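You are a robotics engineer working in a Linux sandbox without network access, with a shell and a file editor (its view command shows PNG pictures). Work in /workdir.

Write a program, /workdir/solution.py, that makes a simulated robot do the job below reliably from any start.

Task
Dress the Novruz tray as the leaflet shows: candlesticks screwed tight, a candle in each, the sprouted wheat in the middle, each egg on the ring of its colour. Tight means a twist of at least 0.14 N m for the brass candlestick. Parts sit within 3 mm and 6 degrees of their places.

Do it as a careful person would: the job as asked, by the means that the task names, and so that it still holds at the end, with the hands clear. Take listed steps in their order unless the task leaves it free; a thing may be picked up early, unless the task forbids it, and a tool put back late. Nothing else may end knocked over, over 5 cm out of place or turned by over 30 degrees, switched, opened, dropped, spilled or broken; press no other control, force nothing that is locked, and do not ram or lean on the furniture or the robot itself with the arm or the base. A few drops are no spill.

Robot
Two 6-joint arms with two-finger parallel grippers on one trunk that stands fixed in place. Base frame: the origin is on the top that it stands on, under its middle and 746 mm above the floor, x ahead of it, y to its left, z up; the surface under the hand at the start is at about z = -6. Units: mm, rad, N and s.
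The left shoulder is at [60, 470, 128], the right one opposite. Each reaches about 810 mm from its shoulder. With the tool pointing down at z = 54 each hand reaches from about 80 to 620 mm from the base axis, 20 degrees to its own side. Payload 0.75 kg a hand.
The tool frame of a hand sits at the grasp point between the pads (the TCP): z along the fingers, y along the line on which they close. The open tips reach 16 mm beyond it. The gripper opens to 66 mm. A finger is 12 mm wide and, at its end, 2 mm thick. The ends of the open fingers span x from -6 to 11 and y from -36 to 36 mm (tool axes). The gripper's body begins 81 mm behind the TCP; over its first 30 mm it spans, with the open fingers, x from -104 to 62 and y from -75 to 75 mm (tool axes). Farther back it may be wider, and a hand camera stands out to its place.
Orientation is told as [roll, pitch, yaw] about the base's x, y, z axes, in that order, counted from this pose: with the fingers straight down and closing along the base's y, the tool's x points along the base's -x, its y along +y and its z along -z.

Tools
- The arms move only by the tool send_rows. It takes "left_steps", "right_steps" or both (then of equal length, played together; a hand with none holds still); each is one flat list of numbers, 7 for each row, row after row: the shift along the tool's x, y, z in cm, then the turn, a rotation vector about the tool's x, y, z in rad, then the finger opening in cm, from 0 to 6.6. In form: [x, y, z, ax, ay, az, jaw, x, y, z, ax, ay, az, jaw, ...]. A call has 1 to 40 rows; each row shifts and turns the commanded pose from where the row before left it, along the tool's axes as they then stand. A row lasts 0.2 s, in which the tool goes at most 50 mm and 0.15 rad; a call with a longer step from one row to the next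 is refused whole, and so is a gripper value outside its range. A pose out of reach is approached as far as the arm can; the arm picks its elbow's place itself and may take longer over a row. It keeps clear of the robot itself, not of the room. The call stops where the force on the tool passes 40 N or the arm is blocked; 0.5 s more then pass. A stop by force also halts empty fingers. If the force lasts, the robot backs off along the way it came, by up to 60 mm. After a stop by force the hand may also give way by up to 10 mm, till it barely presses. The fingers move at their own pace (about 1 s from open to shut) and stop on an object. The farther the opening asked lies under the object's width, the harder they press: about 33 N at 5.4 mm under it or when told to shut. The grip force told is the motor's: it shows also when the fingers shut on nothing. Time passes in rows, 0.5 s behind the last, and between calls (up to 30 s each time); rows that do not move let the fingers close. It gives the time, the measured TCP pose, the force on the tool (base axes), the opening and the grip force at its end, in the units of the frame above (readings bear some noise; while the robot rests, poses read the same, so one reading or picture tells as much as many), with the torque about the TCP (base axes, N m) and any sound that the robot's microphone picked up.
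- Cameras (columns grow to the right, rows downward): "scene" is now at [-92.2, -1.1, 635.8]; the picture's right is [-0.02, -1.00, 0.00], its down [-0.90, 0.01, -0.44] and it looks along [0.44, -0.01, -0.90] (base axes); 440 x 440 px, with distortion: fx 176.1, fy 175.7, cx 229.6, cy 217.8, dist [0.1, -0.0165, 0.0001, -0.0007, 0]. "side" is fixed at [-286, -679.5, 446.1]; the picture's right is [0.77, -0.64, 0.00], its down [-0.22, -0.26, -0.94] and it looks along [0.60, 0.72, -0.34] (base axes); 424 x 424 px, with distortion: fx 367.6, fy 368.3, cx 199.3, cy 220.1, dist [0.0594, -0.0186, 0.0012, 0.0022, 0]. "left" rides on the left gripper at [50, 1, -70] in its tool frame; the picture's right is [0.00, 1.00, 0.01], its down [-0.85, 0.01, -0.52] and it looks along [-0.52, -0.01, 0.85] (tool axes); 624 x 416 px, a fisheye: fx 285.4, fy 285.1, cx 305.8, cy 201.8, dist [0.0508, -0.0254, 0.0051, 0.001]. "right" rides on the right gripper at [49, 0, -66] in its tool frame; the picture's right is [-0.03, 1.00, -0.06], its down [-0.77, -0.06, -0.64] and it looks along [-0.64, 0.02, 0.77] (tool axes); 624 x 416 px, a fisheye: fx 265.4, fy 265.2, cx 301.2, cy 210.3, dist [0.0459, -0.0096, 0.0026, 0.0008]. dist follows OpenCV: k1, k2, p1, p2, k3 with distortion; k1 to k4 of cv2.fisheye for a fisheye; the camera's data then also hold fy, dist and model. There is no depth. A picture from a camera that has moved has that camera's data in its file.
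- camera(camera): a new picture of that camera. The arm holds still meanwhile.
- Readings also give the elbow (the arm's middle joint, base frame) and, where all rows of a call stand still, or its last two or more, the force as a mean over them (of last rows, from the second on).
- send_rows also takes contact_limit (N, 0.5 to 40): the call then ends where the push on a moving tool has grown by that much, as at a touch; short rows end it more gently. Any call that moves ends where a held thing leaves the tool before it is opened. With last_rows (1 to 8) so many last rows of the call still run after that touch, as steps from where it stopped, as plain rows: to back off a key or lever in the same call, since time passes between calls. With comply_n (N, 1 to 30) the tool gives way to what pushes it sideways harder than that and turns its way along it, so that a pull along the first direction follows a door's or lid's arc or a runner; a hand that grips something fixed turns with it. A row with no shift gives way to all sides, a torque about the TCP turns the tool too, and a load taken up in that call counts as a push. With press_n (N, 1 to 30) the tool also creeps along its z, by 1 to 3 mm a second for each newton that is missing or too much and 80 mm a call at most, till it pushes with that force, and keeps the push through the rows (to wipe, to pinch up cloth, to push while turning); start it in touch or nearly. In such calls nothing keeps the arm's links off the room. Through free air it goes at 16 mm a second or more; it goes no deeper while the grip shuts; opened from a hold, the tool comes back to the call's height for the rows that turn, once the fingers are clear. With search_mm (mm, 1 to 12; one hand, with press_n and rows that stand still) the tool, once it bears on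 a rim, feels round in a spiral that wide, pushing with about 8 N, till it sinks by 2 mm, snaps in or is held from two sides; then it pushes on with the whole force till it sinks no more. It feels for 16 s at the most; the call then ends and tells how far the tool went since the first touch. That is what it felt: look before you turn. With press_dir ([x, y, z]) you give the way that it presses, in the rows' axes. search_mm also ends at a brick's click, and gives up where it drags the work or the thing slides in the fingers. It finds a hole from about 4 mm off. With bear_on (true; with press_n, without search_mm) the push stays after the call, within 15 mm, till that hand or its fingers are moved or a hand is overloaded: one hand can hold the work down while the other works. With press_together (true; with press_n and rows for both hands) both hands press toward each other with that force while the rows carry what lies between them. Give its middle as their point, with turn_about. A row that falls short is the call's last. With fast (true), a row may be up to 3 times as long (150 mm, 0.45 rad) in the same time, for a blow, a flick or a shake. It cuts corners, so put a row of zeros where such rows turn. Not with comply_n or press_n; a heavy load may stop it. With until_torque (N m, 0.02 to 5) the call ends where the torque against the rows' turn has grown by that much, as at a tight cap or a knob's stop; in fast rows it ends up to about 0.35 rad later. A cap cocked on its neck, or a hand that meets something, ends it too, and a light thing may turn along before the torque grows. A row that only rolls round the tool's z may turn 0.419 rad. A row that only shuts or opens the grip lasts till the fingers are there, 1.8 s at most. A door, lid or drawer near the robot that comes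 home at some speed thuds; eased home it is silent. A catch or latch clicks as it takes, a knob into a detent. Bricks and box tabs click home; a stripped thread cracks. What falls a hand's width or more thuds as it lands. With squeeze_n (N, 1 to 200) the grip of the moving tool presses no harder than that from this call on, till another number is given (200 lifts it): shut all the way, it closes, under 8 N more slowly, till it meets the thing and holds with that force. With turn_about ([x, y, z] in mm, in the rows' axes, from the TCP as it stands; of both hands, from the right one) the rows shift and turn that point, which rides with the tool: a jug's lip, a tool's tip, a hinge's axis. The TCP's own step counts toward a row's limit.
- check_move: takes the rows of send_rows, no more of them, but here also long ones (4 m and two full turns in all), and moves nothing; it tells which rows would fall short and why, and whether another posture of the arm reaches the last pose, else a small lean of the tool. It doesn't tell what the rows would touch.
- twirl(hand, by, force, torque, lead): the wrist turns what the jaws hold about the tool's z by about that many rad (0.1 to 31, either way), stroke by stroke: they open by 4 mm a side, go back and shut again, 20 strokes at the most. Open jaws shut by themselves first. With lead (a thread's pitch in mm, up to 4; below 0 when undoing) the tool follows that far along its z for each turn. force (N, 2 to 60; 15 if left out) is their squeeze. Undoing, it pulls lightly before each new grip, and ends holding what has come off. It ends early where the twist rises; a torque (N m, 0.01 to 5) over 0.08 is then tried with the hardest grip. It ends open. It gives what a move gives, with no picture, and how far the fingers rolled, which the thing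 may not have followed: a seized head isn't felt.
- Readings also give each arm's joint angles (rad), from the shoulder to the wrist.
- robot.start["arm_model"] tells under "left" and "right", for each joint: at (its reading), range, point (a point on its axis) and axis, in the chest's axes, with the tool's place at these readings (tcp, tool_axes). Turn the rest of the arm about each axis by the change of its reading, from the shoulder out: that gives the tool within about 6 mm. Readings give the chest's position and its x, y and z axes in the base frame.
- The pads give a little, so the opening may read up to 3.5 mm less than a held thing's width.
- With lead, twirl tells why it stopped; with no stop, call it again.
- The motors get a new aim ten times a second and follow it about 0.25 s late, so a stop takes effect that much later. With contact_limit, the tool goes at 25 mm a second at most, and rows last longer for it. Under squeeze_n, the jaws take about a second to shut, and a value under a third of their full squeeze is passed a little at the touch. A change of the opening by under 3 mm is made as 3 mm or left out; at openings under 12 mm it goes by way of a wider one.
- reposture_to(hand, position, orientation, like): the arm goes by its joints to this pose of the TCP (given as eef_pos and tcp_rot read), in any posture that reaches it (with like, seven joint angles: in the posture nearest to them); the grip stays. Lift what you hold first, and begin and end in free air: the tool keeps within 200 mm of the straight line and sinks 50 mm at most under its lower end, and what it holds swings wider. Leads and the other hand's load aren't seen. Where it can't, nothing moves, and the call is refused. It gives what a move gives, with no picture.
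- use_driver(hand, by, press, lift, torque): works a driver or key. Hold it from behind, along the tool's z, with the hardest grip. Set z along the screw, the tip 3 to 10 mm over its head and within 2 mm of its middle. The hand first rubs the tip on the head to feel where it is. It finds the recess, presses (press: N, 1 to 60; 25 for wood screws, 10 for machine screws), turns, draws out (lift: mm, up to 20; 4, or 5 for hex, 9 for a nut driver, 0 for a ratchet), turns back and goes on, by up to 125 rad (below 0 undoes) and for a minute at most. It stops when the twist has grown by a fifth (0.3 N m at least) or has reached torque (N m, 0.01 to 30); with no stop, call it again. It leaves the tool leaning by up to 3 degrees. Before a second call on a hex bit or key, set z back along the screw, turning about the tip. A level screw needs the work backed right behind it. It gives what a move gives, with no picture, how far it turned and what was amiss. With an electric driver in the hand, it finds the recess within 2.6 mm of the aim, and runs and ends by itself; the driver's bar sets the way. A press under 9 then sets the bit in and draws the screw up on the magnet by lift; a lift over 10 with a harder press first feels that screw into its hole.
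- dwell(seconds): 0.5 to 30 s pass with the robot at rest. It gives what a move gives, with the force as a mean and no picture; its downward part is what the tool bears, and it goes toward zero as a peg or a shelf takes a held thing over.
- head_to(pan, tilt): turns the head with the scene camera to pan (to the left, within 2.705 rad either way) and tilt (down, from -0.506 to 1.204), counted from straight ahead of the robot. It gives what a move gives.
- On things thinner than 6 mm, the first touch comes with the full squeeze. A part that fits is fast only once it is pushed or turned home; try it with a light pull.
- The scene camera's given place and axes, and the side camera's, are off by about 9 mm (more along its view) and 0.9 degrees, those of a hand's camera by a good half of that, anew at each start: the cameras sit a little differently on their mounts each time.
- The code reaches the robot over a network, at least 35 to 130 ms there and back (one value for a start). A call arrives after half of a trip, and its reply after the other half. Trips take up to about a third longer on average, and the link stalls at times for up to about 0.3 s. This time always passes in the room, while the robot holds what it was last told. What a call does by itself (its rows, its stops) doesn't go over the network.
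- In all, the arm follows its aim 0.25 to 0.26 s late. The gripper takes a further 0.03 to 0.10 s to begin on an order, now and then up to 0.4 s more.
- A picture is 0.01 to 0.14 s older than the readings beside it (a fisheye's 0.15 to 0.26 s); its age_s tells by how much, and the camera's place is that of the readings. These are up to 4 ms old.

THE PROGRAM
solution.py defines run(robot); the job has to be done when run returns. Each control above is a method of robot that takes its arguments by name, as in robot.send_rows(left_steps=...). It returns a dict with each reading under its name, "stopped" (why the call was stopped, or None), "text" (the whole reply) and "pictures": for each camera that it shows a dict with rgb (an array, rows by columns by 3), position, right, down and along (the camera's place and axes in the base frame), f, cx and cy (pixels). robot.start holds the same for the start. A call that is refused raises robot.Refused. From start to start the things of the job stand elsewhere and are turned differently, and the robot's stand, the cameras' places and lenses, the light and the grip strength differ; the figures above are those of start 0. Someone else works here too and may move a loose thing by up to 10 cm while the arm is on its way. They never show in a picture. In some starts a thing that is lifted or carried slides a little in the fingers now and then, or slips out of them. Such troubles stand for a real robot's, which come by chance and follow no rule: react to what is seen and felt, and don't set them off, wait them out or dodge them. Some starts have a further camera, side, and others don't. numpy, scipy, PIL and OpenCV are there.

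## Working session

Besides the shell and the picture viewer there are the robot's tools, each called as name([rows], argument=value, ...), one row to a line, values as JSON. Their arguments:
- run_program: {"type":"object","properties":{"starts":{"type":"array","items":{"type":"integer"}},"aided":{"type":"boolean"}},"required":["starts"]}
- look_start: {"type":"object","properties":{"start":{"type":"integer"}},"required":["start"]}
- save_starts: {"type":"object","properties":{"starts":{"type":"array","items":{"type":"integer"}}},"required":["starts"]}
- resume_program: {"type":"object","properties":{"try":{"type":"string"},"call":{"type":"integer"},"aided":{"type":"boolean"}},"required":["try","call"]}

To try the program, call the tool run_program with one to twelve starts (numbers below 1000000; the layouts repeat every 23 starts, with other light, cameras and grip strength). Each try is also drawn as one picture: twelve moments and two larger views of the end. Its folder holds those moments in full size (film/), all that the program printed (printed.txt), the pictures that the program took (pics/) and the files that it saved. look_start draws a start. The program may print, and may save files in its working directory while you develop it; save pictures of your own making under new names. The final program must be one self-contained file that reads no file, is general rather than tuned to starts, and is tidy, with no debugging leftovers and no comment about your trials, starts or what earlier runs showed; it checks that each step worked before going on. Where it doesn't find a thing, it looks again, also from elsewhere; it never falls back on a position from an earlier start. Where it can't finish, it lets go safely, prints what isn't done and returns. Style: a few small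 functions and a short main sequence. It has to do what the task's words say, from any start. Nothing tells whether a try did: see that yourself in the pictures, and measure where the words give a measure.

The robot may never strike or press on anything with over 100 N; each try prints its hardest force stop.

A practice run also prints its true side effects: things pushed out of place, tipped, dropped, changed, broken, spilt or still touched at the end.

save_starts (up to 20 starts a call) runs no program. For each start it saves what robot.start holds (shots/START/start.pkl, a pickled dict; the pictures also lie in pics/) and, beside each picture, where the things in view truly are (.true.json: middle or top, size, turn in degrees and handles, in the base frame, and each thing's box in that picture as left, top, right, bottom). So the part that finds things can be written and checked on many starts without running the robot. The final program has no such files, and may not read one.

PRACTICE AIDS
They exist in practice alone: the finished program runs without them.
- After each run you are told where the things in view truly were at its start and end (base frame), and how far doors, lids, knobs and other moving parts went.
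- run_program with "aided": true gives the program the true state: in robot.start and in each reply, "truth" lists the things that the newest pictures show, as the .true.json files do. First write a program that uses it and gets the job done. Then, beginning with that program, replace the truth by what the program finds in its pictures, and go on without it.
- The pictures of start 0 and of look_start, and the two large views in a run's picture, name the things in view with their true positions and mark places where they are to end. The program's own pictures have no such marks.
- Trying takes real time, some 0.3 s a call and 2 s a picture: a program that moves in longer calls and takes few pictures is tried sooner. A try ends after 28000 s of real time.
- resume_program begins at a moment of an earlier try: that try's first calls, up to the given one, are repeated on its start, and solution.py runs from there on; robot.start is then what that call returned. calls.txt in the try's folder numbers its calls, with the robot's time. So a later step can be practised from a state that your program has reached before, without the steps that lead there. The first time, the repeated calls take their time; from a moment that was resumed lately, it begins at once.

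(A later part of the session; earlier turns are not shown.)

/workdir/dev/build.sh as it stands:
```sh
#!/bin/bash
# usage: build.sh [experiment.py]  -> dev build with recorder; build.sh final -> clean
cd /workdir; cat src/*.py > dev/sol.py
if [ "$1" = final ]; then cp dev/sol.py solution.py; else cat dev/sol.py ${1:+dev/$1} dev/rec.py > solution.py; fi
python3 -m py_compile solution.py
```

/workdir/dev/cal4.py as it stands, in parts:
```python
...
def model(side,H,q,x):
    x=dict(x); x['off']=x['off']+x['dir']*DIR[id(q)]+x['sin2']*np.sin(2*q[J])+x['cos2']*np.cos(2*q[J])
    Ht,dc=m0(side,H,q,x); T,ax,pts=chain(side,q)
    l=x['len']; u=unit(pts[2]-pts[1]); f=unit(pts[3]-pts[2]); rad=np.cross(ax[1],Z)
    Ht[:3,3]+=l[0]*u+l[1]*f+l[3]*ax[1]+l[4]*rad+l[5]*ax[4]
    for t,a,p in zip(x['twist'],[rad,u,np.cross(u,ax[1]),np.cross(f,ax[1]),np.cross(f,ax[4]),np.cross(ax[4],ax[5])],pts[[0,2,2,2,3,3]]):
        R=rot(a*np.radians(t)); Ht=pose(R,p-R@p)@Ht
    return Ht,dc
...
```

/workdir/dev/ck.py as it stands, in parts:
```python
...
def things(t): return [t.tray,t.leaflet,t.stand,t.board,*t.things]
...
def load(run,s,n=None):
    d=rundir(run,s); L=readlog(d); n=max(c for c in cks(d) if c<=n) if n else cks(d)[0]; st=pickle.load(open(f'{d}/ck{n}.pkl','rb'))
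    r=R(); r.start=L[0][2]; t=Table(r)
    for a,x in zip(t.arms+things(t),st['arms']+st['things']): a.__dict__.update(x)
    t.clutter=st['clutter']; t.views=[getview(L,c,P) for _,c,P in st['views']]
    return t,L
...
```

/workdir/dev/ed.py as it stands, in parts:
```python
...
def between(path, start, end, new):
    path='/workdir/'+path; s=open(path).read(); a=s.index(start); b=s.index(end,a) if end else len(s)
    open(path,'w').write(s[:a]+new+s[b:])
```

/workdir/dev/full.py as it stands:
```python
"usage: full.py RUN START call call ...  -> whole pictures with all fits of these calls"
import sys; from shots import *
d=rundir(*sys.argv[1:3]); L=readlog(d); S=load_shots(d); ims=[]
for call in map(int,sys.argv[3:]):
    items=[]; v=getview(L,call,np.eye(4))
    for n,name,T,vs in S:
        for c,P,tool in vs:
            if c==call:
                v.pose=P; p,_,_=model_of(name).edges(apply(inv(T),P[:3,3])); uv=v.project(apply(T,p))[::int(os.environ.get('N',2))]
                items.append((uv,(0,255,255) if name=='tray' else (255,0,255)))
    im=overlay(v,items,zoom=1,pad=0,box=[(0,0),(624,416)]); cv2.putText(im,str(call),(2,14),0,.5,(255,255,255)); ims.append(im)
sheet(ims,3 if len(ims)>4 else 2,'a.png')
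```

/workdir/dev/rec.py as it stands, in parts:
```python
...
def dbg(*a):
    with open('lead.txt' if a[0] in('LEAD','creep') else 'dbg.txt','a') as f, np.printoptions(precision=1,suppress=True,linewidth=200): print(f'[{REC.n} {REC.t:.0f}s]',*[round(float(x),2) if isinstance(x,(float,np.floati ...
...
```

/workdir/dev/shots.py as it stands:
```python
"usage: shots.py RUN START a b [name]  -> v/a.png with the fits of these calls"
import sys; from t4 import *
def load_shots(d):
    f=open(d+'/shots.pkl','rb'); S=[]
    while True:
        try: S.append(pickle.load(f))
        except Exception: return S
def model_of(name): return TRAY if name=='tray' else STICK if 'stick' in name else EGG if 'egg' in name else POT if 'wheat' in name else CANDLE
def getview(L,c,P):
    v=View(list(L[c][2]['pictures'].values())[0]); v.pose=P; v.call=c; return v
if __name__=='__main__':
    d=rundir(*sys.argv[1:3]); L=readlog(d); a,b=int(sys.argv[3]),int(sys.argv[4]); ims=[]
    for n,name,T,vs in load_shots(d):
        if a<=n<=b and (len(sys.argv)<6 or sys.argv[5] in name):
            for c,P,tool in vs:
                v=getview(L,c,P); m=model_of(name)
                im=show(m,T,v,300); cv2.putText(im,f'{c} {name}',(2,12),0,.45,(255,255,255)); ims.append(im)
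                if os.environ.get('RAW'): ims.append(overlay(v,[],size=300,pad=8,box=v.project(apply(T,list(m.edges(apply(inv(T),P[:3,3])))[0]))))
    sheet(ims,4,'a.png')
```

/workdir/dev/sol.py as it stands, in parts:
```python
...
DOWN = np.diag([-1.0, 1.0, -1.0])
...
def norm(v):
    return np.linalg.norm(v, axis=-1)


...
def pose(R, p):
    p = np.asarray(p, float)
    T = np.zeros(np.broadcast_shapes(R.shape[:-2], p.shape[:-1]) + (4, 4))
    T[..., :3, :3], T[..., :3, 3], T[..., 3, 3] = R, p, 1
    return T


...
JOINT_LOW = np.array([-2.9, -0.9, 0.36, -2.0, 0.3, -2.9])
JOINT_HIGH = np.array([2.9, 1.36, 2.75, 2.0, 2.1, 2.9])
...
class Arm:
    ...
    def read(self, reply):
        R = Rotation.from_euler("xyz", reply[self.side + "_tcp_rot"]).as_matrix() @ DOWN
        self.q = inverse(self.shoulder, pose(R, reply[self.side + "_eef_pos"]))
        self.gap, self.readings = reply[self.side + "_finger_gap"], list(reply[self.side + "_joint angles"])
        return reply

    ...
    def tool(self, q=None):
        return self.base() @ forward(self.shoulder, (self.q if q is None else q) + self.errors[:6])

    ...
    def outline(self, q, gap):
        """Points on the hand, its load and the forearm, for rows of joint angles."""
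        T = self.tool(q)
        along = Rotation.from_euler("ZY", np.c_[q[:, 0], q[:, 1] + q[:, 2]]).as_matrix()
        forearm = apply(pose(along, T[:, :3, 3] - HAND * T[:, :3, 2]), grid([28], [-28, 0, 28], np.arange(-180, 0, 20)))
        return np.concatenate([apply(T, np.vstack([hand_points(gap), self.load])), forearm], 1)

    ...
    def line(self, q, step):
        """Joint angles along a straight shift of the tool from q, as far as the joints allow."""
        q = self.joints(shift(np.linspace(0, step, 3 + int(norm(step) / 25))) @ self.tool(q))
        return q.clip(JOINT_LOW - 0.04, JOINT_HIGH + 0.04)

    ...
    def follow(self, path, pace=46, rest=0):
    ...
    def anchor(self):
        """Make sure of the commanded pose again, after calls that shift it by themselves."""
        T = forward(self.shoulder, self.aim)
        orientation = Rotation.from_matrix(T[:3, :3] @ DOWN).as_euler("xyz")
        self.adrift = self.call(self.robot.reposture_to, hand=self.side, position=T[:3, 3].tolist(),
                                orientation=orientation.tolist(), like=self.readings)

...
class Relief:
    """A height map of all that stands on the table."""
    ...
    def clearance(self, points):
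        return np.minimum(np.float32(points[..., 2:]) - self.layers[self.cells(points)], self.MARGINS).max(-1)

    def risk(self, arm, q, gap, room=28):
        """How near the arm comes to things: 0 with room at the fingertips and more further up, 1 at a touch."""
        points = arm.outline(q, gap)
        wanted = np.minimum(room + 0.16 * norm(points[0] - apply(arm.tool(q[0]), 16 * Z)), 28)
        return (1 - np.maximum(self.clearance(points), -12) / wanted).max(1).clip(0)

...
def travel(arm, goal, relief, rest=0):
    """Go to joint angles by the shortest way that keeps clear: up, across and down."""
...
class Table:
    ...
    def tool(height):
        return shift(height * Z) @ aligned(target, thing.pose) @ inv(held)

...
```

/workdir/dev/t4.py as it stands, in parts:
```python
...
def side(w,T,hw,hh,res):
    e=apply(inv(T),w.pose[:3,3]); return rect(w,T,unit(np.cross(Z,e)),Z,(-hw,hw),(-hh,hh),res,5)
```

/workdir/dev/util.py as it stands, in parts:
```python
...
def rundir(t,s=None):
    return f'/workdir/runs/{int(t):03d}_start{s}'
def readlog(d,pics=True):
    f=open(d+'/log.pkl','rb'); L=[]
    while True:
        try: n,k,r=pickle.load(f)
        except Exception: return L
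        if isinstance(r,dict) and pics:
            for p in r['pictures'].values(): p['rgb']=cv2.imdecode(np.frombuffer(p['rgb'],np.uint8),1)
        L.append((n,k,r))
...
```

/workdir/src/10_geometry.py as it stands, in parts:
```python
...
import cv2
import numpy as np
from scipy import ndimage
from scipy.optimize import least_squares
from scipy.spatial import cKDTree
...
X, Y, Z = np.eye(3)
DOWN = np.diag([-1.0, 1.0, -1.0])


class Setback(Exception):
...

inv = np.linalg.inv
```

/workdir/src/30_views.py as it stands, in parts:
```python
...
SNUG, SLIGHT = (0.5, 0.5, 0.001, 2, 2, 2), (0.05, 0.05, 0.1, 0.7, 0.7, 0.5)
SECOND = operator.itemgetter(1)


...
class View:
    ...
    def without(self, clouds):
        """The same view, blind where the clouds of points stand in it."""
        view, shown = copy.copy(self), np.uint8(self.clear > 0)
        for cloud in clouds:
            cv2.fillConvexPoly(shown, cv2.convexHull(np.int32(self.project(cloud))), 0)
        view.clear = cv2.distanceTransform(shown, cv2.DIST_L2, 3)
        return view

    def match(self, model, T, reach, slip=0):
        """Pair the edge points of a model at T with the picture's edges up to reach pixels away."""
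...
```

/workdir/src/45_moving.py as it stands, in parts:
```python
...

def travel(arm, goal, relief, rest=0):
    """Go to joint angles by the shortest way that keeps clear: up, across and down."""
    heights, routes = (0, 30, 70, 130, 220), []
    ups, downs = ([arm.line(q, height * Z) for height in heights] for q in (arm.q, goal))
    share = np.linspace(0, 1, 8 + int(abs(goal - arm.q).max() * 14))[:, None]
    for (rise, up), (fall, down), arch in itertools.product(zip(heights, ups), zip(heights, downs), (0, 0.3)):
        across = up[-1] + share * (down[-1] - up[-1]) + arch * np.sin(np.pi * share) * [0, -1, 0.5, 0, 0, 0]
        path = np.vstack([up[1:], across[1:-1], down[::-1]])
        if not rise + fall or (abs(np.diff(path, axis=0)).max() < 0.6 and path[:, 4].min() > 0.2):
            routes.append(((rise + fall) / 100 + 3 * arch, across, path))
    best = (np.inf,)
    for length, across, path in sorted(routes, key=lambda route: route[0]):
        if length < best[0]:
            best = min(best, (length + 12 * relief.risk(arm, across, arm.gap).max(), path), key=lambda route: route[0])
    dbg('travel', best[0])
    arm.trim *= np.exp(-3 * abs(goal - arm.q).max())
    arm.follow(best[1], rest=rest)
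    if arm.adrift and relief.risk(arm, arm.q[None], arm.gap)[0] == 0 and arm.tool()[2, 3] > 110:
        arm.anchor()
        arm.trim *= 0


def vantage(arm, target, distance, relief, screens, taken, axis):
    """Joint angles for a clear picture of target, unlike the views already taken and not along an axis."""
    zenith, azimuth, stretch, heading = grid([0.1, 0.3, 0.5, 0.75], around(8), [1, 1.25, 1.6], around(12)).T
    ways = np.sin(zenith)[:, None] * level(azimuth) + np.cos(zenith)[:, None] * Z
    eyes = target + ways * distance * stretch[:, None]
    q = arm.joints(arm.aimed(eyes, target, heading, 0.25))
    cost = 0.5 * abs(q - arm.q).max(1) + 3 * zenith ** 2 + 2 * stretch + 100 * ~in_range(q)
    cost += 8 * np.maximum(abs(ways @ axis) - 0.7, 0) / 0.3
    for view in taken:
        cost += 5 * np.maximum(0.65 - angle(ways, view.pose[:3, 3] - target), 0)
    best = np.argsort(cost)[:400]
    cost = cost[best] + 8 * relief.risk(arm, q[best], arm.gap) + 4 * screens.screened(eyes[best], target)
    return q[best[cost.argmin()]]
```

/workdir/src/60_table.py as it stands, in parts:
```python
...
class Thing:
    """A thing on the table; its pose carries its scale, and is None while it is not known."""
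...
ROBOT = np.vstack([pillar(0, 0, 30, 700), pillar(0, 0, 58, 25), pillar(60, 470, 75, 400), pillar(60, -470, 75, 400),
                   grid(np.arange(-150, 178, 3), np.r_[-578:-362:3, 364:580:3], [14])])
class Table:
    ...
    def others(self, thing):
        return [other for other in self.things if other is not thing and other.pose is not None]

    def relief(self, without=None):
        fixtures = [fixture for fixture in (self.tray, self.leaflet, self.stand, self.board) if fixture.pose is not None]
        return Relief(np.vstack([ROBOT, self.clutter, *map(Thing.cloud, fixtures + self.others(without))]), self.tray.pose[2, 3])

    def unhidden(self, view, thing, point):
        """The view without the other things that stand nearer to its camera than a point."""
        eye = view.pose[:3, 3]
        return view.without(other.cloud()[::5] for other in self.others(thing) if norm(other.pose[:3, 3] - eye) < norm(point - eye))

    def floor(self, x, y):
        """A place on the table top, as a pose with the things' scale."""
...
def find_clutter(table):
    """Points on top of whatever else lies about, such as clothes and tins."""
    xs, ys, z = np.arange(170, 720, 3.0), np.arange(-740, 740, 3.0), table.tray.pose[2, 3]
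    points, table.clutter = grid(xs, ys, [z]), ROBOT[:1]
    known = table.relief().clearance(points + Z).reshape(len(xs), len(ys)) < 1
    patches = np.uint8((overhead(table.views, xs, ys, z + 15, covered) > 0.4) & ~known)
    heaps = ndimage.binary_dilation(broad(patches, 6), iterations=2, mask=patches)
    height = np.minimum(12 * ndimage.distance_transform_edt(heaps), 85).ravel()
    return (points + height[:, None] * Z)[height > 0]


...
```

View /workdir/v/a.png

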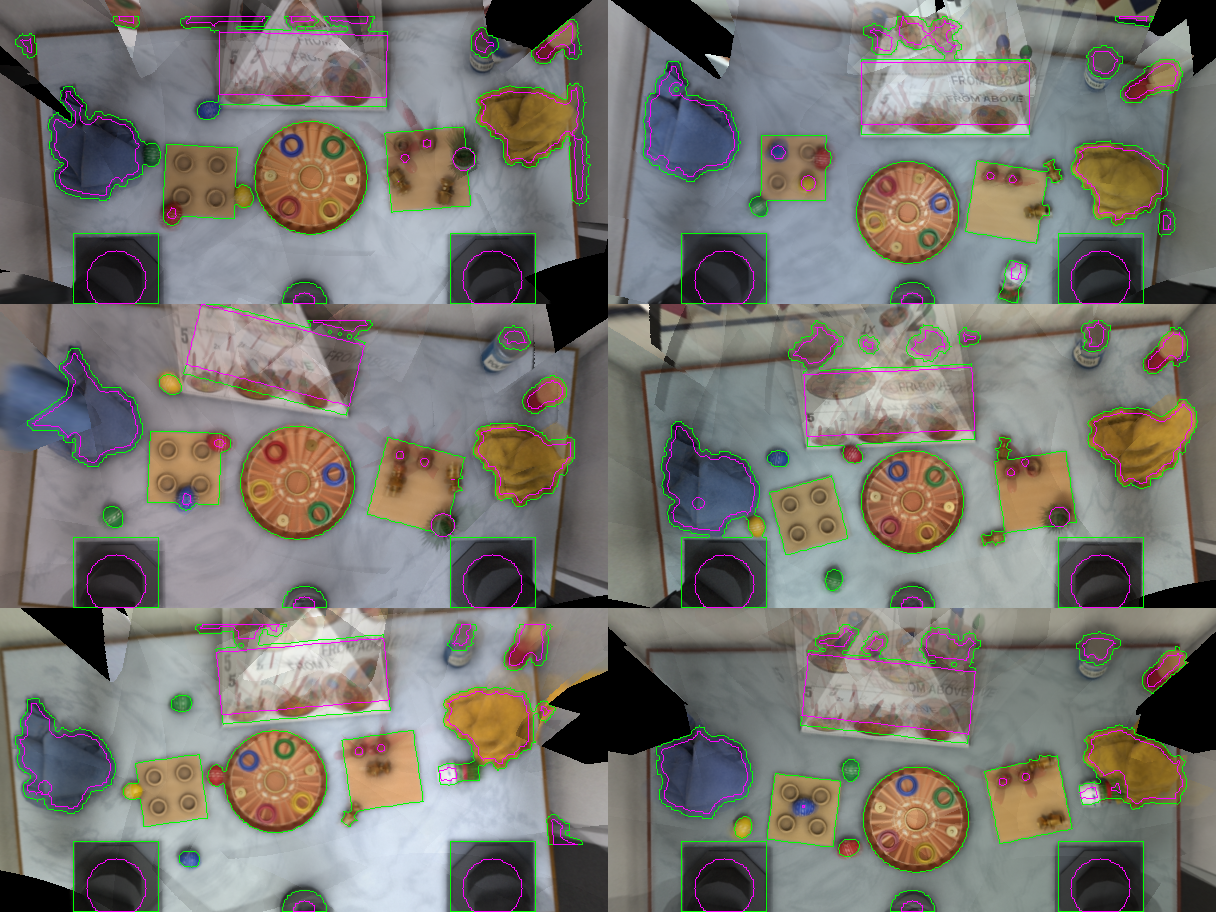

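```bash
cd /workdir && python3 - <<'E'
import sys; sys.path.insert(0,'dev'); from ed import *
sub('src/60_table.py','''    """Points on top of whatever else lies about, such as clothes and tins."""''','''    """Points on top of whatever else lies about; the far end of the table, which shows poorly, counts as taken."""''')
sub('src/60_table.py','''iterations=2, mask=patches)
''','''iterations=2, mask=patches) | (xs[:, None] > 510)
''')
between('src/60_table.py','    def relief(self','    def unhidden(','''    def relief(self, without=None):
        """The height map, perhaps without one thing; the clutter, whose height is a guess, then slopes down to it."""
        fixtures = [fixture for fixture in (self.tray, self.leaflet, self.stand, self.board) if fixture.pose is not None]
        clutter, floor = self.clutter.copy(), self.tray.pose[2, 3]
        if without:
            apart = norm((clutter - without.pose[:3, 3])[:, :2]) - without.model.parts[0].top
            clutter[:, 2] = np.minimum(clutter[:, 2], floor + np.maximum(apart - 12, 2))
        return Relief(np.vstack([ROBOT, clutter, *map(Thing.cloud, fixtures + self.others(without))]), floor)

''')
E
dev/build.sh; cd dev; cat > t29.py <<'E'
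from ck import *
import re,time
for s in map(int,sys.argv[1:]):
    lines=open(rundir(18,s)+'/dbg.txt').read().split('\n'); seen=set()
    for l in lines:
        m=re.match(r'\[(\d+) \d+s\] travel (\S+)',l)
        if not m or float(m[2])<5 or int(m[1])<80: continue
        n=int(m[1]); t,L=load(18,s,n); name,k,r=L[n+1]; a=t.arms['right_steps' in k]
        a.read(r if len(list(k.values())[0])<280 else L[n+2][2]); goal=a.q; a.read([x[2] for x in L[:n+1] if isinstance(x[2],dict) and a.side+'_eef_pos' in x[2]][-1])
        th=min(t.things,key=lambda x:min(norm(x.pose[:3,3]-a.tool(q)[:3,3]) for q in(a.q,goal))); rel=t.relief(th if a.gap<50 else None)
        q=np.linspace(a.q,goal,12); P=a.outline(q,a.gap); c=rel.clearance(P); i,j=np.unravel_index(c.argmin(),c.shape)
        out=[]; a.follow=lambda path,rest: out.append(path); a.adrift=False; t0=time.time(); travel(a,goal,rel)
        print(s,n,m[2],a.side[0],(rel.risk(a,q,a.gap)*10).astype(int),P[i,j].astype(int),j,'| new',rel.risk(a,out[0],a.gap)[[0,-1]],rel.risk(a,out[0][4:-4],a.gap).max().round(2),a.tool(out[0])[:,2,3].max().round(),round(time.time()-t0,1))
E
python3 t29.py 0 4 9 15 19 22
```

```text
0 194 8.01 r [0 0 3 4 8 7 6 4 0 0 0 0] [ 331 -406  105] 119 | new [0. 0.] 0.43 219.0 0.1
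0 205 8.01 r [6 0 0 0 0 0 0 0 0 0 4 0] [ 115 -399  323] 359 | new [0.64 0.  ] 0.27 88.0 0.1
4 85 6.04 r [ 0  4  9  9 10 12 12 12  1  0  0  0] [ 318 -248   87] 144 | new [0. 0.] 0.43 149.0 0.2
4 238 6.34 r [0 0 0 1 4 4 6 7 0 0 0 0] [ 27 -27 121] 270 | new [0. 0.] 0.43 114.0 0.1
4 359 6.04 r [ 7 11  6  4  7 12 10  4  1  0  4  4] [ 18 -20 155] 270 | new [0.56 0.43] 0.64 148.0 0.1
4 454 9.03 l [0 0 0 0 0 1 3 4 5 6 6 7] [142 449 338] 368 | new [0.   0.79] 1.43 302.0 0.1
4 464 9.43 l [7 6 6 4 4 4 5 4 2 0 0 0] [139 450 340] 368 | new [0.79 0.  ] 0.64 64.0 0.1
4 486 8.31 r [8 4 0 0 0 4 4 0 0 4 6 7] [ 121 -510  403] 359 | new [0.74 0.79] 0.39 269.0 0.1
4 498 17.14 r [ 6  7  7  7 10 14 14 14 14 14 10 12] [ 16  -6 182] 291 | new [0.64 1.21] 1.43 80.0 0.1
4 499 17.14 r [12 10 14 14 14 14 14 14 12 12 12 12] [ 21   0 165] 303 | new [1.21 1.21] 1.43 78.0 0.1
4 508 7.81 r [6 6 4 4 4 4 6 8 7 4 0 0] [ 36   0 206] 269 | new [0.65 0.  ] 0.79 241.0 0.1
4 526 15.8 r [ 0  5  9 10 14 14 14 14 11  8  6  4] [ 13 -15 152] 303 | new [0.   0.43] 1.0 312.0 0.2
4 539 5.74 r [7 5 9 7 3 0 0 0 0 0 0 0] [204   0 103] 0 | new [0.65 0.  ] 0.43 220.0 0.1
9 275 5.3 r [0 0 0 0 0 0 0 0 0 0 0 0] [ 331 -312  157] 232 | new [0. 0.] 0.0 201.0 0.0
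9 295 7.14 r [ 0  0  4  7 12 14 14 14 14 14 14 14] [ 231 -340   59] 5 | new [0.   1.43] 0.43 271.0 0.2
9 485 17.14 l [ 0  0  0  6 10 14 14 14 14  8  4  4] [ 14   3 178] 308 | new [0.   0.43] 1.43 82.0 0.1
15 351 6.84 r [0 0 0 0 0 0 0 0 0 0 0 0] [ 208 -313  151] 0 | new [0. 0.] 0.0 153.0 0.0
15 449 5.44 l [0 0 0 0 0 0 1 3 4 5 6 7] [204 409  43] 0 | new [0.   0.75] 0.43 116.0 0.0
15 459 5.44 l [4 0 1 1 2 2 2 3 2 0 0 0] [156 436 334] 368 | new [0.43 0.  ] 0.37 63.0 0.1
15 487 9.21 l [ 0  0  0 10 14 14 14 12  7  6  6  6] [ 13  13 105] 267 | new [0.   0.64] 0.64 179.0 0.1
15 499 8.41 l [ 7  9 14 14 14 13 10  6  1  0  0  0] [246   0  73] 5 | new [0.64 0.  ] 0.64 214.0 0.1
15 615 6.34 l [ 4  7 12 12 12 13 14 14 11  7  6  6] [269  87  22] 77 | new [0.43 0.64] 0.43 128.0 0.1
15 629 8.91 l [ 7 10 12  9  8 10  8  4  0  0  0  0] [ 12  24 186] 298 | new [0.64 0.  ] 0.43 220.0 0.1
19 505 7.14 l [ 7  7  7 10 13 14 14 14 14 14  7  4] [295 168   1] 87 | new [0.79 0.43] 0.29 125.0 0.1
19 521 5.84 l [ 8  7  6  6  7 10 10  7  1  0  0  0] [298  81  96] 95 | new [0.6 0. ] 0.43 202.0 0.1
22 169 8.01 r [0 0 0 0 2 0 4 4 4 4 4 4] [ 313 -291  119] 164 | new [0.   0.43] 0.43 113.0 0.1
22 178 9.91 r [ 6  4  4  6  8 10  9  4  4  0  0  0] [ 330 -275  102] 164 | new [0.64 0.  ] 0.48 292.0 0.1
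22 274 6.14 r [9 7 4 9 7 4 4 0 0 0 0 0] [ 332 -281  124] 252 | new [0.39 0.  ] 0.43 283.0 0.1
22 286 5.26 r [8 8 4 0 0 0 0 0 0 0 0 0] [  83 -170   37] 2 | new [0.48 0.  ] 0.64 274.0 0.1
22 331 5.14 r [ 4  4  4  4  4  4  4  7  9 10  9  9] [  94 -178   38] 3 | new [0.43 0.94] 0.43 84.0 0.1
22 462 5.45 l [0 3 5 6 6 5 6 5 5 4 4 4] [194 414  23] 75 | new [0.   0.43] 0.43 81.0 0.1
22 479 8.01 l [ 7 10  8  4  0  0  1  0  0  0  0  0] [206 326  45] 4 | new [0.64 0.  ] 0.53 195.0 0.1
22 485 5.74 l [ 0  0  0  3  4  5  5  4  8 10  9  7] [237 311  46] 0 | new [0.   0.79] 0.43 287.0 0.2
22 495 6.74 l [ 0  4  5  3  0  0  4 10 10  7  9  4] [256  97  50] 0 | new [0.   0.43] 0.43 183.0 0.2
22 512 5.84 l [7 7 6 8 9 8 4 0 0 0 0 0] [208  12 100] 12 | new [0.47 0.  ] 0.11 205.0 0.1
22 590 5.3 l [ 0  4  9 10  7  6  6  7  8  8  7  6] [ 11  25 122] 271 | new [0.   0.66] 0.0 320.0 0.1
22 598 5.14 l [0 0 0 0 0 1 1 4 4 3 4 1] [ 43  34 164] 271 | new [0.   0.15] 0.43 57.0 0.1
22 644 5.44 l [7 7 4 4 6 4 4 4 0 0 0 0] [192  81  50] 4 | new [0.64 0.  ] 0.43 199.0 0.1
```

```bash
cd /workdir && python3 - <<'E'
import sys; sys.path.insert(0,'dev'); from ed import *
between('src/45_moving.py','def travel(','def vantage(','''# Swerves of waist, upper arm and elbow in the middle of a route.
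ARCHES = [(0, 0, 0), (0, -0.3, 0.15), (0, -0.35, 0.5), (0, -0.7, 0.8), (0, 0, -0.3), (0.35, -0.2, 0.1), (-0.35, -0.2, 0.1)]


def routes(arm, goal):
    """Paths of joint angles that go up, across and down, each with its detour."""
    heights = (0, 30, 70, 130, 220)
    ups, downs = ([arm.line(q, height * Z) for height in heights] for q in (arm.q, goal))
    share = np.linspace(0, 1, 10 + int(abs(goal - arm.q).max() * 14))[:, None]
    for (rise, up), (fall, down), arch in itertools.product(zip(heights, ups), zip(heights, downs), ARCHES):
        across = up[-1] + share * (down[-1] - up[-1]) + np.sin(np.pi * share) * [*arch, 0, 0, 0]
        across = across.clip(JOINT_LOW - 0.04, JOINT_HIGH + 0.04)
        path = np.vstack([up[1:], across[1:-1], down[:0:-1], goal])
        if not rise + fall or abs(np.diff(path, axis=0)).max() < 0.6:
            yield (rise + fall) / 100 + 3 * norm(arch), across, path


def travel(arm, goal, relief, rest=0):
    """Go to joint angles by the shortest route that keeps clear of things."""
    best = (None, np.inf)
    for detour, across, path in sorted(routes(arm, goal), key=FIRST):
        if detour < best[1]:
            risk = relief.risk(arm, across, arm.gap)
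            best = min(best, (path, detour + 12 * risk.max() ** 2 + 8 * risk.mean()), key=SECOND)
    dbg('travel', best[1])
    arm.trim *= np.exp(-3 * abs(goal - arm.q).max())
    arm.follow(best[0], rest=rest)
    if arm.adrift and relief.risk(arm, arm.q[None], arm.gap)[0] == 0 and arm.tool()[2, 3] > 110:
        arm.anchor()
        arm.trim *= 0


''')
sub('src/30_views.py','''SECOND = operator.itemgetter(1)
''','')
sub('src/10_geometry.py','''DOWN = np.diag([-1.0, 1.0, -1.0])
''','''DOWN = np.diag([-1.0, 1.0, -1.0])
FIRST, SECOND = operator.itemgetter(0), operator.itemgetter(1)
''')
sub('src/10_geometry.py','''

inv = np.linalg.inv

''','')
sub('src/10_geometry.py','''import numpy as np
''','''import numpy as np
from numpy.linalg import inv
''')
E
dev/build.sh; cd dev; python3 t29.py 4 9 15 | cut -d' ' -f1-4,16-
```

```text
4 85 6.04 r 12  1  0  0  0] [ 318 -248   87] 144 | new [0. 0.] 0.43 149.0 0.5
4 238 6.34 r 0] [ 27 -27 121] 270 | new [0. 0.] 0.0 101.0 0.0
4 359 6.04 r  4  1  0  4  4] [ 18 -20 155] 270 | new [0.56 0.43] 0.43 137.0 0.4
4 454 9.03 l 7] [142 449 338] 368 | new [0.   0.79] 1.43 286.0 0.2
4 464 9.43 l 0] [139 450 340] 368 | new [1. 0.] 1.43 286.0 0.2
4 486 8.31 r 7] [ 121 -510  403] 359 | new [0.74 0.79] 0.39 269.0 0.4
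4 498 17.14 r 14 14 14 10 12] [ 16  -6 182] 291 | new [0.64 1.21] 0.43 195.0 0.5
4 499 17.14 r 12] [ 21   0 165] 303 | new [1.   1.21] 0.86 202.0 0.5
4 508 7.81 r 0] [ 36   0 206] 269 | new [0.64 0.  ] 0.0 237.0 0.2
4 526 15.8 r 11  8  6  4] [ 13 -15 152] 303 | new [0.   0.43] 0.43 183.0 0.6
4 539 5.74 r 0] [204   0 103] 0 | new [0.63 0.  ] 0.43 220.0 0.2
9 275 5.3 r 0] [ 331 -312  157] 232 | new [0. 0.] 0.0 201.0 0.0
9 295 7.14 r 14 14 14 14 14] [ 231 -340   59] 5 | new [0.   1.43] 0.43 204.0 0.4
9 485 17.14 l 14 14  8  4  4] [ 14   3 178] 308 | new [0.   0.43] 0.43 179.0 0.5
15 351 6.84 r 0] [ 208 -313  151] 0 | new [0. 0.] 0.0 153.0 0.0
15 449 5.44 l 7] [204 409  43] 0 | new [0.   0.75] 0.43 116.0 0.1
15 459 5.44 l 0] [156 436 334] 368 | new [0.43 0.  ] 0.0 76.0 0.1
15 487 9.21 l  7  6  6  6] [ 13  13 105] 267 | new [0.   0.64] 0.64 161.0 0.5
15 499 8.41 l  1  0  0  0] [246   0  73] 5 | new [0.64 0.  ] 0.64 236.0 0.3
15 615 6.34 l  7  6  6] [269  87  22] 77 | new [0.43 0.64] 0.43 143.0 0.5
15 629 8.91 l  4  0  0  0  0] [ 12  24 186] 298 | new [0.64 0.  ] 0.43 220.0 0.3
```

```bash
cd /workdir/dev; awk -F'[][ ]' '$2>=597 && $2<=700' ../runs/018_start19/dbg.txt | grep -v "settle\|CK\|travel\|grip" | cut -c1-130; N=1 python3 full.py 18 19 609 633 660 $(awk -F'[][ ]' '$2>=670 && $2<=700' ../runs/018_start19/dbg.txt | grep " tray" | head -1 | awk -F'[][ ]' '{print $2}')
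```

```text
[597 1140s] inspect candle [ 402.6 -135.8   59.4] 0.41 0.64 0.64 <err 1.2 -0.4 -2.7 tilt 0>
[597 1140s] plan candle right lean -36.0 pick 0.13 total 0.25 to 0 0.0
[599 1148s] hover [1.2 1.3 1.4] 0.74 0.75 <err 2.4 0.9 -1.3 tilt 0>
[607 1159s] held [-1.7 -0.2 -1.9] 1.47 0.66 tilt 2.24 <err 2.4 0.7 0.1 tilt 1>
[607 1159s] carry 0.11 [ 1.2  0.9  0.6  0.   0.9 -0.1]
[610 1164s] held [-0.4  0.2 -0.2] 0.28 0.74 tilt 0.99 <err -0.7 0.1 -0.6 tilt 3>
[610 1164s] tray [-0.4 -1.7 -0.5] 0.1
[619 1183s] find_tray [0.  0.1 0. ] [0.72, 0.71]
[624 1191s] inspect candle [ 402.9 -135.9   61.7] 0.46 0.64 0.64 <err 2.3 0.3 -0.4 tilt 0>
[624 1191s] plan candle right lean -36.0 pick 0.2 total 0.31 to 0 0.0
[626 1195s] hover [-1.4  2.  -0.4] 0.27 0.65 <err 0.9 2.4 -0.7 tilt 0>
[632 1204s] held [-1.4 -0.2 -0.2] 1.27 0.66 tilt 0.61 <err 0.8 1.1 0.0 tilt 0>
[632 1204s] carry 0.11 [ 1.2  0.9  0.6 -0.1  1.   0.2]
[634 1209s] held [-0.8  0.2  0.3] 0.18 0.8 tilt 0.74 <err -0.3 0.1 -0.8 tilt 2>
[634 1209s] tray [-0.7 -1.4 -0.7] 0.22
[643 1227s] find_tray [-0.2 -0.4  0. ] [0.7, 0.72]
[648 1236s] inspect candle [ 401.1 -135.8   61.6] 0.35 0.65 0.65 <err 1.7 0.9 -0.5 tilt 0>
[648 1236s] plan candle right lean -36.0 pick 0.31 total 0.45 to 0 0.0
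[651 1239s] hover [ 1.   0.4 -0.3] 0.65 0.67 <err 2.8 1.3 -0.8 tilt 0>
[658 1248s] held [-1.3  0.   0.3] 1.13 0.82 tilt 1.82 <err 3.6 1.8 -0.3 tilt 0>
[658 1248s] carry 0.13 [ 1.2  0.9  0.5 -0.1  1.   0.2]
[660 1252s] held [-0.2  0.1 -0.2] 0.08 0.79 tilt 0.33 <err 0.1 1.2 -1.0 tilt 2>
[660 1252s] tray [-0.7 -1.2 -0.7] 0.24
[670 1270s] find_tray [0.1 0.6 0. ] [0.71, 0.7]
[674 1278s] inspect candle [ 399.5 -134.9   60.7] 0.03 0.71 0.71 <err 0.8 1.0 -1.4 tilt 0>
[674 1278s] plan candle left lean -45.0 pick 0.66 total 0.93 to 0 0.0
[678 1288s] hover [0.7 2.  2.2] 0.85 0.6 <err 1.5 3.0 0.8 tilt 0>
[691 1308s] held [-3.  -0.3  1.3] 0.8 0.8 tilt 0.46 <err 0.4 0.1 1.1 tilt 0>
[691 1308s] carry 0.29 [-0.5  0.4  1.6 -0.8  1.4  1.9]
[693 1313s] held [ 1.2 -0.  -0.7] 1.41 0.63 tilt 1.05 <err 0.2 1.5 -0.2 tilt 1>
[693 1313s] tray [ 1.  -0.4  0.5] 0.77
[693 1313s]   rel [ 3.3 -2.4 38.2] <true 5.0 -3.4 38.7 tilt 1>
[696 1316s] held [1.  0.1 0.1] 1.03 0.57 tilt 0.92 <err -0.2 1.7 -0.5 tilt 1>
[696 1316s] tray [ 0.3 -0.2  0.8] 0.78
[696 1316s]   rel [ 1.8 -1.4 27.6] <true 3.0 -2.4 28.7 tilt 1>Traceback (most recent call last):
  File "/workdir/dev/full.py", line 5, in <module>
    items=[]; v=getview(L,call,np.eye(4))
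                ~~~~~~~^^^^^^^^^^^^^^^^^^
  File "/workdir/dev/shots.py", line 10, in getview
    v=View(list(L[c][2]['pictures'].values())[0]); v.pose=P; v.call=c; return v
           ~~~~~~~~~~~~~~~~~~~~~~~~~~~~~~~~~~^^^
IndexError: list index out of range
```

```bash
cd /workdir/dev; N=1 python3 full.py 18 19 610 660 693 696
```

```text
(no output)
```

View /workdir/v/a.png

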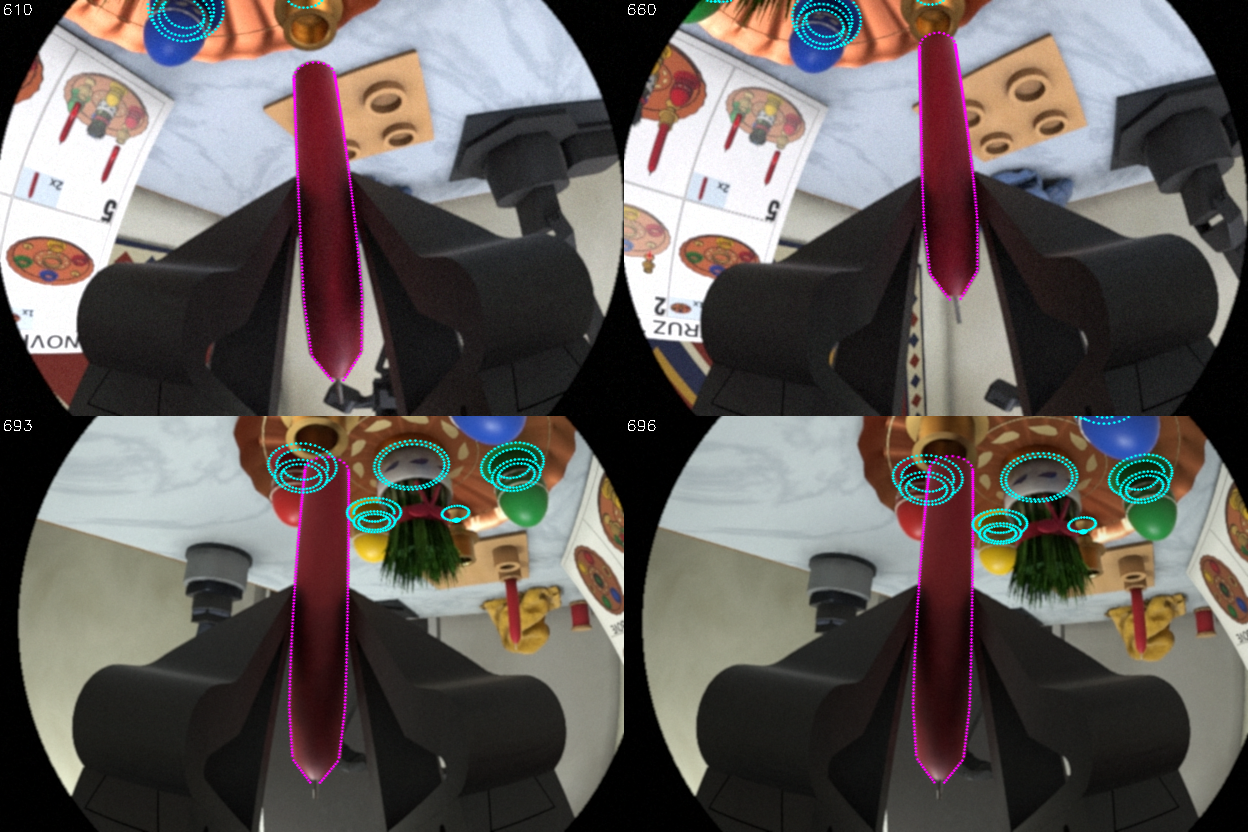

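```bash
cd /workdir/dev; cat > eggs.py <<'E'
import sys,glob,re
from util import *
from sol import *
np.set_printoptions(precision=1,suppress=True)
for d in sorted(glob.glob(f'/workdir/runs/{int(sys.argv[1]):03d}_start*')):
    L=readlog(d,False); plan=held=rel=None
    for l in open(d+'/dbg.txt'):
        if '] plan' in l: plan=l
        if '] held' in l: held=l
        if '  rel' in l: rel=l
        if 'RESULT' in l and 'egg' in l and rel:
            n=int(rel[1:].split()[0]); col=l.split()[3]; side='left' if 'left' in plan else 'right'; o=[]
            R=Rotation.from_euler('xyz',L[n+1][2][side+'_tcp_rot']).as_matrix()@DOWN; F=np.array([np.cross(R[:,1],Z),R[:,1],Z]); c0=None
            for i in range(n,n+5):
                t=[t for t in L[i][2].get('truth',[]) if t['name'].startswith(col+' dyed')]
                if t: c=np.array(t[0]['centre']); c0=c if c0 is None else c0; o.append(f"{t[0]['tilt']}")
            off=np.array(re.search(r'rel \[(.*?)\]',rel)[1].split(),float); p=[np.array(L[i][2][side+'_eef_pos']) for i in range(n-2,n+4) if side+'_eef_pos' in L[i][2]]
            print(d.split('start')[-1],n,col[0],re.search(r'lean (\S+)\.',plan)[1],'tilt',re.search(r'tilt (\S+)',held)[1],'rel',F@off,'true',*o,'moved',F@(c-c0),'tool',F@(p[-3]-p[-4]),F@(p[-2]-p[-3]),'gap',L[n+1][2][side+'_finger_gap'],'->',l.split('tilt')[-1].strip()); rel=None
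E
python3 eggs.py 18
```

```text
0 453 g -54 tilt 0.36 rel [-0.3  0.6  2. ] true 1 1 4 4 4 moved [ 0.5 -0.8 -1. ] tool [ 0.2  0.1 -0.3] [0. 0. 0.] gap 43.7 -> 4>
0 495 y -45 tilt 1.57 rel [ 1.3 -0.8  1.4] true 0 1 0 0 0 moved [ 0. -0. -1.] tool [-0.1  0.5 -0.5] [ 0.8 -0.2  1.1] gap 44.0 -> 0>
0 569 b -54 tilt 1.04 rel [1.6 2.  2.8] true 1 1 0 0 0 moved [-0.2 -2.2 -2. ] tool [0.3 0.2 0.4] [0.1 1.2 0. ] gap 43.7 -> 0>
0 609 r -45 tilt 0.36 rel [ 0.1 -0.1  0.6] true 0 0 1 1 1 moved [ 0.  0. -1.] tool [0.1 0.  0. ] [-0.   0.1  0.1] gap 43.7 -> 1>
15 434 g -45 tilt 0.11 rel [ 0.7 -0.2  1.2] true 0 0 4 4 4 moved [-0.9  0.5 -1. ] tool [ 0.2 -0.   0.2] [-0.   0.2  0.1] gap 39.9 -> 4>
15 496 y -63 tilt 0.35 rel [0.8 0.2 1. ] true 1 1 1 1 1 moved [0. 0. 0.] tool [ 0.  -0.  -0.1] [-0.2 -0.3 -0.2] gap 39.5 -> 1>
15 564 b -9 tilt 0.85 rel [-0.   0.6  2.7] true 2 2 17 17 17 moved [-1.4  0.4 -2. ] tool [-0.1  0.3  1.3] [0.1 0.6 1.1] gap 40.1 -> 17>
15 591 b -9 tilt 0.62 rel [-1.3  0.8  1.7] true 1 3 0 0 0 moved [ 0.  0. -1.] tool [ 0.1 -0.8 -1.3] [ 0.  -0.6  0.1] gap 39.1 -> 0>
15 626 r -63 tilt 0.91 rel [ 0.4 -0.1  0.5] true 1 1 3 3 3 moved [ 0. -0. -1.] tool [0.  0.3 0.3] [0.  0.3 0.3] gap 39.9 -> 3>
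19 337 y -36 tilt 2.11 rel [-0.6 -1.2  3. ] true 175 175 166 166 166 moved [ 1.7  1.5 -2. ] tool [-0.2  0.3 -0.2] [ 0.2 -0.6  0.2] gap 38.6 -> 166>
19 365 y -9 tilt 0.55 rel [-1.   0.3 -0.1] true 179 179 180 180 180 moved [-0.   1.4  0. ] tool [-0.1 -0.2  0.1] [-0.   0.7  0. ] gap 40.2 -> 180>
19 436 g -9 tilt 1.41 rel [0.3 6.  6.9] true 1 1 15 14 14 moved [-2.7 -3.2 -5. ] tool [0.3 0.6 0.7] [-0.3  0.7 -0.6] gap 40.2 -> 14>
19 480 g -9 tilt 0.69 rel [-1.   0.2  1.8] true 2 2 5 5 5 moved [0. 0. 0.] tool [ 0.1 -0.  -0.1] [-0.   0.1  0. ] gap 40.2 -> 5>
19 518 r -63 tilt 0.66 rel [0.9 0.  1. ] true 1 1 0 0 0 moved [ 0.  0. -2.] tool [-0.2  0.  -0.3] [0.2 0.2 0.3] gap 39.8 -> 0>
19 582 b -63 tilt 3.02 rel [ 2.  -0.9  2. ] true 2 2 2 2 2 moved [0. 0. 0.] tool [0. 0. 0.] [0.1 0.2 0.2] gap 39.4 -> 2>
22 440 g -54 tilt 0.46 rel [-1.4  0.8  2.5] true 1 1 2 2 2 moved [ 1.6 -1.3 -2. ] tool [ 0.4 -0.6  0.8] [ 0.1 -0.3  0. ] gap 40.8 -> 2>
22 509 y -18 tilt 2.67 rel [ 0.8 -0.3  2.4] true 4 4 4 4 4 moved [-3. -1. -2.] tool [-0.   0.2  0. ] [-0.1 -0.2  0. ] gap 40.8 -> 4>
22 543 b 45 tilt 0.23 rel [-1.  -0.5  0.1] true 8 8 12 12 12 moved [-0.2 -1.3 -1. ] tool [-0.  -0.1 -0.1] [-0.1 -0.1  0.2] gap 40.5 -> 12>
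22 575 b -9 tilt 0.85 rel [0.2 0.3 2.2] true 1 2 4 4 4 moved [-1.4  0.1 -1. ] tool [-0.4 -1.1  0.2] [-0.1 -0.1  0. ] gap 40.5 -> 4>
22 641 r -63 tilt 1.76 rel [ 3.4 -1.3  3.3] true 1 1 10 10 10 moved [-4.1  1.2 -3. ] tool [-0.  -0.1  0. ] [ 0.  -0.2  0. ] gap 41.9 -> 10>
22 669 r -9 tilt 0.91 rel [-0.   0.2  1.3] true 2 2 0 0 0 moved [ 0.  0. -1.] tool [-0.5  0.4  0. ] [-0.   0.1  0. ] gap 40.8 -> 0>
4 408 b 0 tilt 0.98 rel [ 0.6 -0.2  1.9] true 6 6 14 15 15 moved [ 1.7  2.3 -2. ] tool [0.1 0.1 0. ] [0. 0. 0.] gap 39.4 -> 15>
4 439 b -9 tilt 1.66 rel [ 0.  -0.1  1.5] true 2 2 3 3 3 moved [0. 0. 0.] tool [-0.2 -0.1  0. ] [-1.2  0.3 -0.2] gap 38.7 -> 3>
4 536 g -63 tilt 2.69 rel [1.2 4.  5.5] true 4 4 19 19 19 moved [-5.8 -2.6 -4. ] tool [-0.1  0.1  0. ] [-0.1  0.1 -0.1] gap 39.2 -> 19>
4 576 g -9 tilt 0.39 rel [-0.6 -0.7  1.3] true 2 1 0 0 0 moved [ 0.1  1.  -1. ] tool [-0.3  0.7  0.7] [-0.5 -0.2 -0.1] gap 40.1 -> 0>
4 649 r -63 tilt 1.18 rel [-0.8  0.1  1.4] true 1 1 0 0 0 moved [0. 0. 0.] tool [0. 0. 0.] [0. 0. 0.] gap 39.2 -> 0>
4 681 y -9 tilt 0.42 rel [1.1 0.1 1.4] true 3 3 7 7 7 moved [ 1.  -0.3  0. ] tool [ 0.1 -0.1  0. ] [0.8 0.1 0.1] gap 39.8 -> 7>
4 713 y -9 tilt 0.61 rel [ 0.8 -0.3  2.7] true 2 2 5 5 5 moved [-1.6  1.4 -2. ] tool [-0.6 -0.2  0. ] [ 0.4 -0.2  0.2] gap 39.6 -> 5>
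9 397 b -54 tilt 1.06 rel [1.  0.2 1.9] true 1 1 11 11 11 moved [ 1.9 -1.1 -1. ] tool [0. 0. 0.] [-0.3 -0.1 -2.1] gap 43.6 -> 11>
9 431 b -9 tilt 1.54 rel [-0.4 -0.1  0.9] true 6 6 5 5 5 moved [-0.9 -0.5 -1. ] tool [-0.   0.1 -0.1] [-0.9 -0.2 -1.1] gap 44.9 -> 5>
9 503 g -54 tilt 41.48 rel [-22.7 -13.1  14.8] true 42 72 84 73 73 moved [ 6.9  7.1 -9. ] tool [ 5.6 -9.4 -5. ] [0.1 0.9 0.1] gap 40.6 -> 73>
9 542 g -63 tilt 0.52 rel [0.9 0.8 1. ] true 1 1 1 1 1 moved [0. 0. 0.] tool [ 0.1 -0.3 -0.2] [0. 0. 0.] gap 43.9 -> 1>
9 579 r -45 tilt 1.01 rel [1.3 1.1 2. ] true 1 0 1 1 1 moved [-0.8 -1.2 -2. ] tool [-0.1 -0.1 -0.1] [ 0.2 -0.7  0.2] gap 43.9 -> 1>
9 614 y -54 tilt 0.67 rel [1.4 0.5 1.7] true 1 1 0 0 0 moved [-0.9 -0.5 -2. ] tool [-0.3 -0.1 -0.2] [0.5 0.3 0.7] gap 44.2 -> 0>
```

```bash
cd /workdir/dev; cat > jumps.py <<'E'
"usage: jumps.py RUN -> loose things that moved while no hand was at them"
import sys,glob; from util import *
for d in sorted(glob.glob(f'/workdir/runs/{int(sys.argv[1]):03d}_start*'),key=lambda d:int(d.split('start')[-1])):
    s=d.split('start')[-1]; known=[]; o=[]; f=open(d+'/log.pkl','rb'); i=-1; tcp={}
    while True:
        try: n,k,r=pickle.load(f); i+=1
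        except Exception: break
        if not isinstance(r,dict): continue
        old=dict(tcp); tcp.update({h:np.array(r[h+'_eef_pos']) for h in('left','right') if h+'_eef_pos' in r})
        for t in r.get('truth',[]):
            if 'size' not in t or t['name'].split()[-1] not in('egg','candle','candlestick','wheat'): continue
            c=np.array(t['centre']); same=[p for p in known if p[0]==t['name']]; p=min(same,key=lambda p:np.linalg.norm(p[1]-c)*(1 if np.linalg.norm(p[1]-c)<3 or p[4] else 100),default=None)
            near=min(np.linalg.norm(c-x) for x in tcp.values())<50
            if p is None or len(same)<1+('candle' in t['name']) and np.linalg.norm(p[1]-c)>15: known.append([t['name'],c,t['tilt'],i,near]); continue
            if (np.linalg.norm(c-p[1])>2.5 or abs(t['tilt']-p[2])>2) and not near and not p[4]: o.append(f"{t['name'].split()[0][:3]}-{t['name'].split()[-1]}@{p[3]}-{i}:{(c-p[1]).astype(int).tolist()},{p[2]}>{t['tilt']}°")
            p[1:]=c,t['tilt'],i,near
    print(s,*o)
E
for r in 5 7 8 18; do python3 jumps.py $r; done; cat ../runs/018*/dbg.txt | grep settle | python3 -c "
import sys,re,numpy as np
E=np.array([np.array(re.findall(r'\[([^\]]*)\]',l)[2].split(),float) for l in sys.stdin]); m=abs(E).max(1); print(len(m),np.sort(m)[-45:].round())"
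```

```text
0
4
18 pot-wheat@23-24:[-75, -56, 0],0>0° bra-candlestick@23-24:[-108, -13, 0],65>65° red-candle@50-51:[42, 57, -1],8>0° red-candle@51-51:[-42, -57, 1],0>8° red-candle@51-52:[42, 57, -1],8>0° red-candle@52-52:[-42, -57, 1],0>8° red-candle@52-53:[42, 57, -1],8>0° red-candle@53-53:[-42, -57, 1],0>8° red-candle@53-54:[42, 57, -1],8>0° red-candle@54-54:[-42, -57, 1],0>8° red-candle@54-55:[42, 57, -1],8>0° red-candle@55-55:[-42, -57, 1],0>8° red-candle@55-56:[42, 57, -1],8>0° red-candle@56-56:[-42, -57, 1],0>8° red-candle@56-57:[42, 57, -1],8>0° red-candle@57-57:[-42, -57, 1],0>8° red-candle@57-58:[42, 57, -1],8>0° red-candle@58-58:[-42, -57, 1],0>8° red-candle@58-59:[42, 57, -1],8>0° red-candle@59-59:[-42, -57, 1],0>8°
22
11
15
4
8
9
11
15
16
18
19
0 bra-candlestick@111-112:[41, 429, 16],78>0° bra-candlestick@87-112:[3, 7, 0],81>78°
4 yel-egg@393-394:[2, 3, 0],0>0° red-egg@393-394:[33, -150, -9],84>101°
9 red-candle@279-280:[4, 3, 0],2>8° blu-egg@485-486:[1, 0, 0],5>2°
15 gre-egg@496-497:[0, 1, 0],4>0°
19
22 blu-egg@471-472:[-1, 1, 1],101>98° blu-egg@472-473:[1, -2, -1],98>101° blu-egg@474-475:[-1, 2, 1],101>97° blu-egg@475-476:[3, -2, 0],97>101°
1081 [ 20.  20.  21.  21.  21.  21.  21.  21.  22.  22.  23.  24.  24.  24.
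  25.  25.  25.  26.  27.  32.  33.  35.  35.  35.  42.  45.  46.  46.
  46.  46.  46.  46.  57.  61. 166. 200. 212. 216. 217. 322. 328. 330.
 334. 335. 336.]
```

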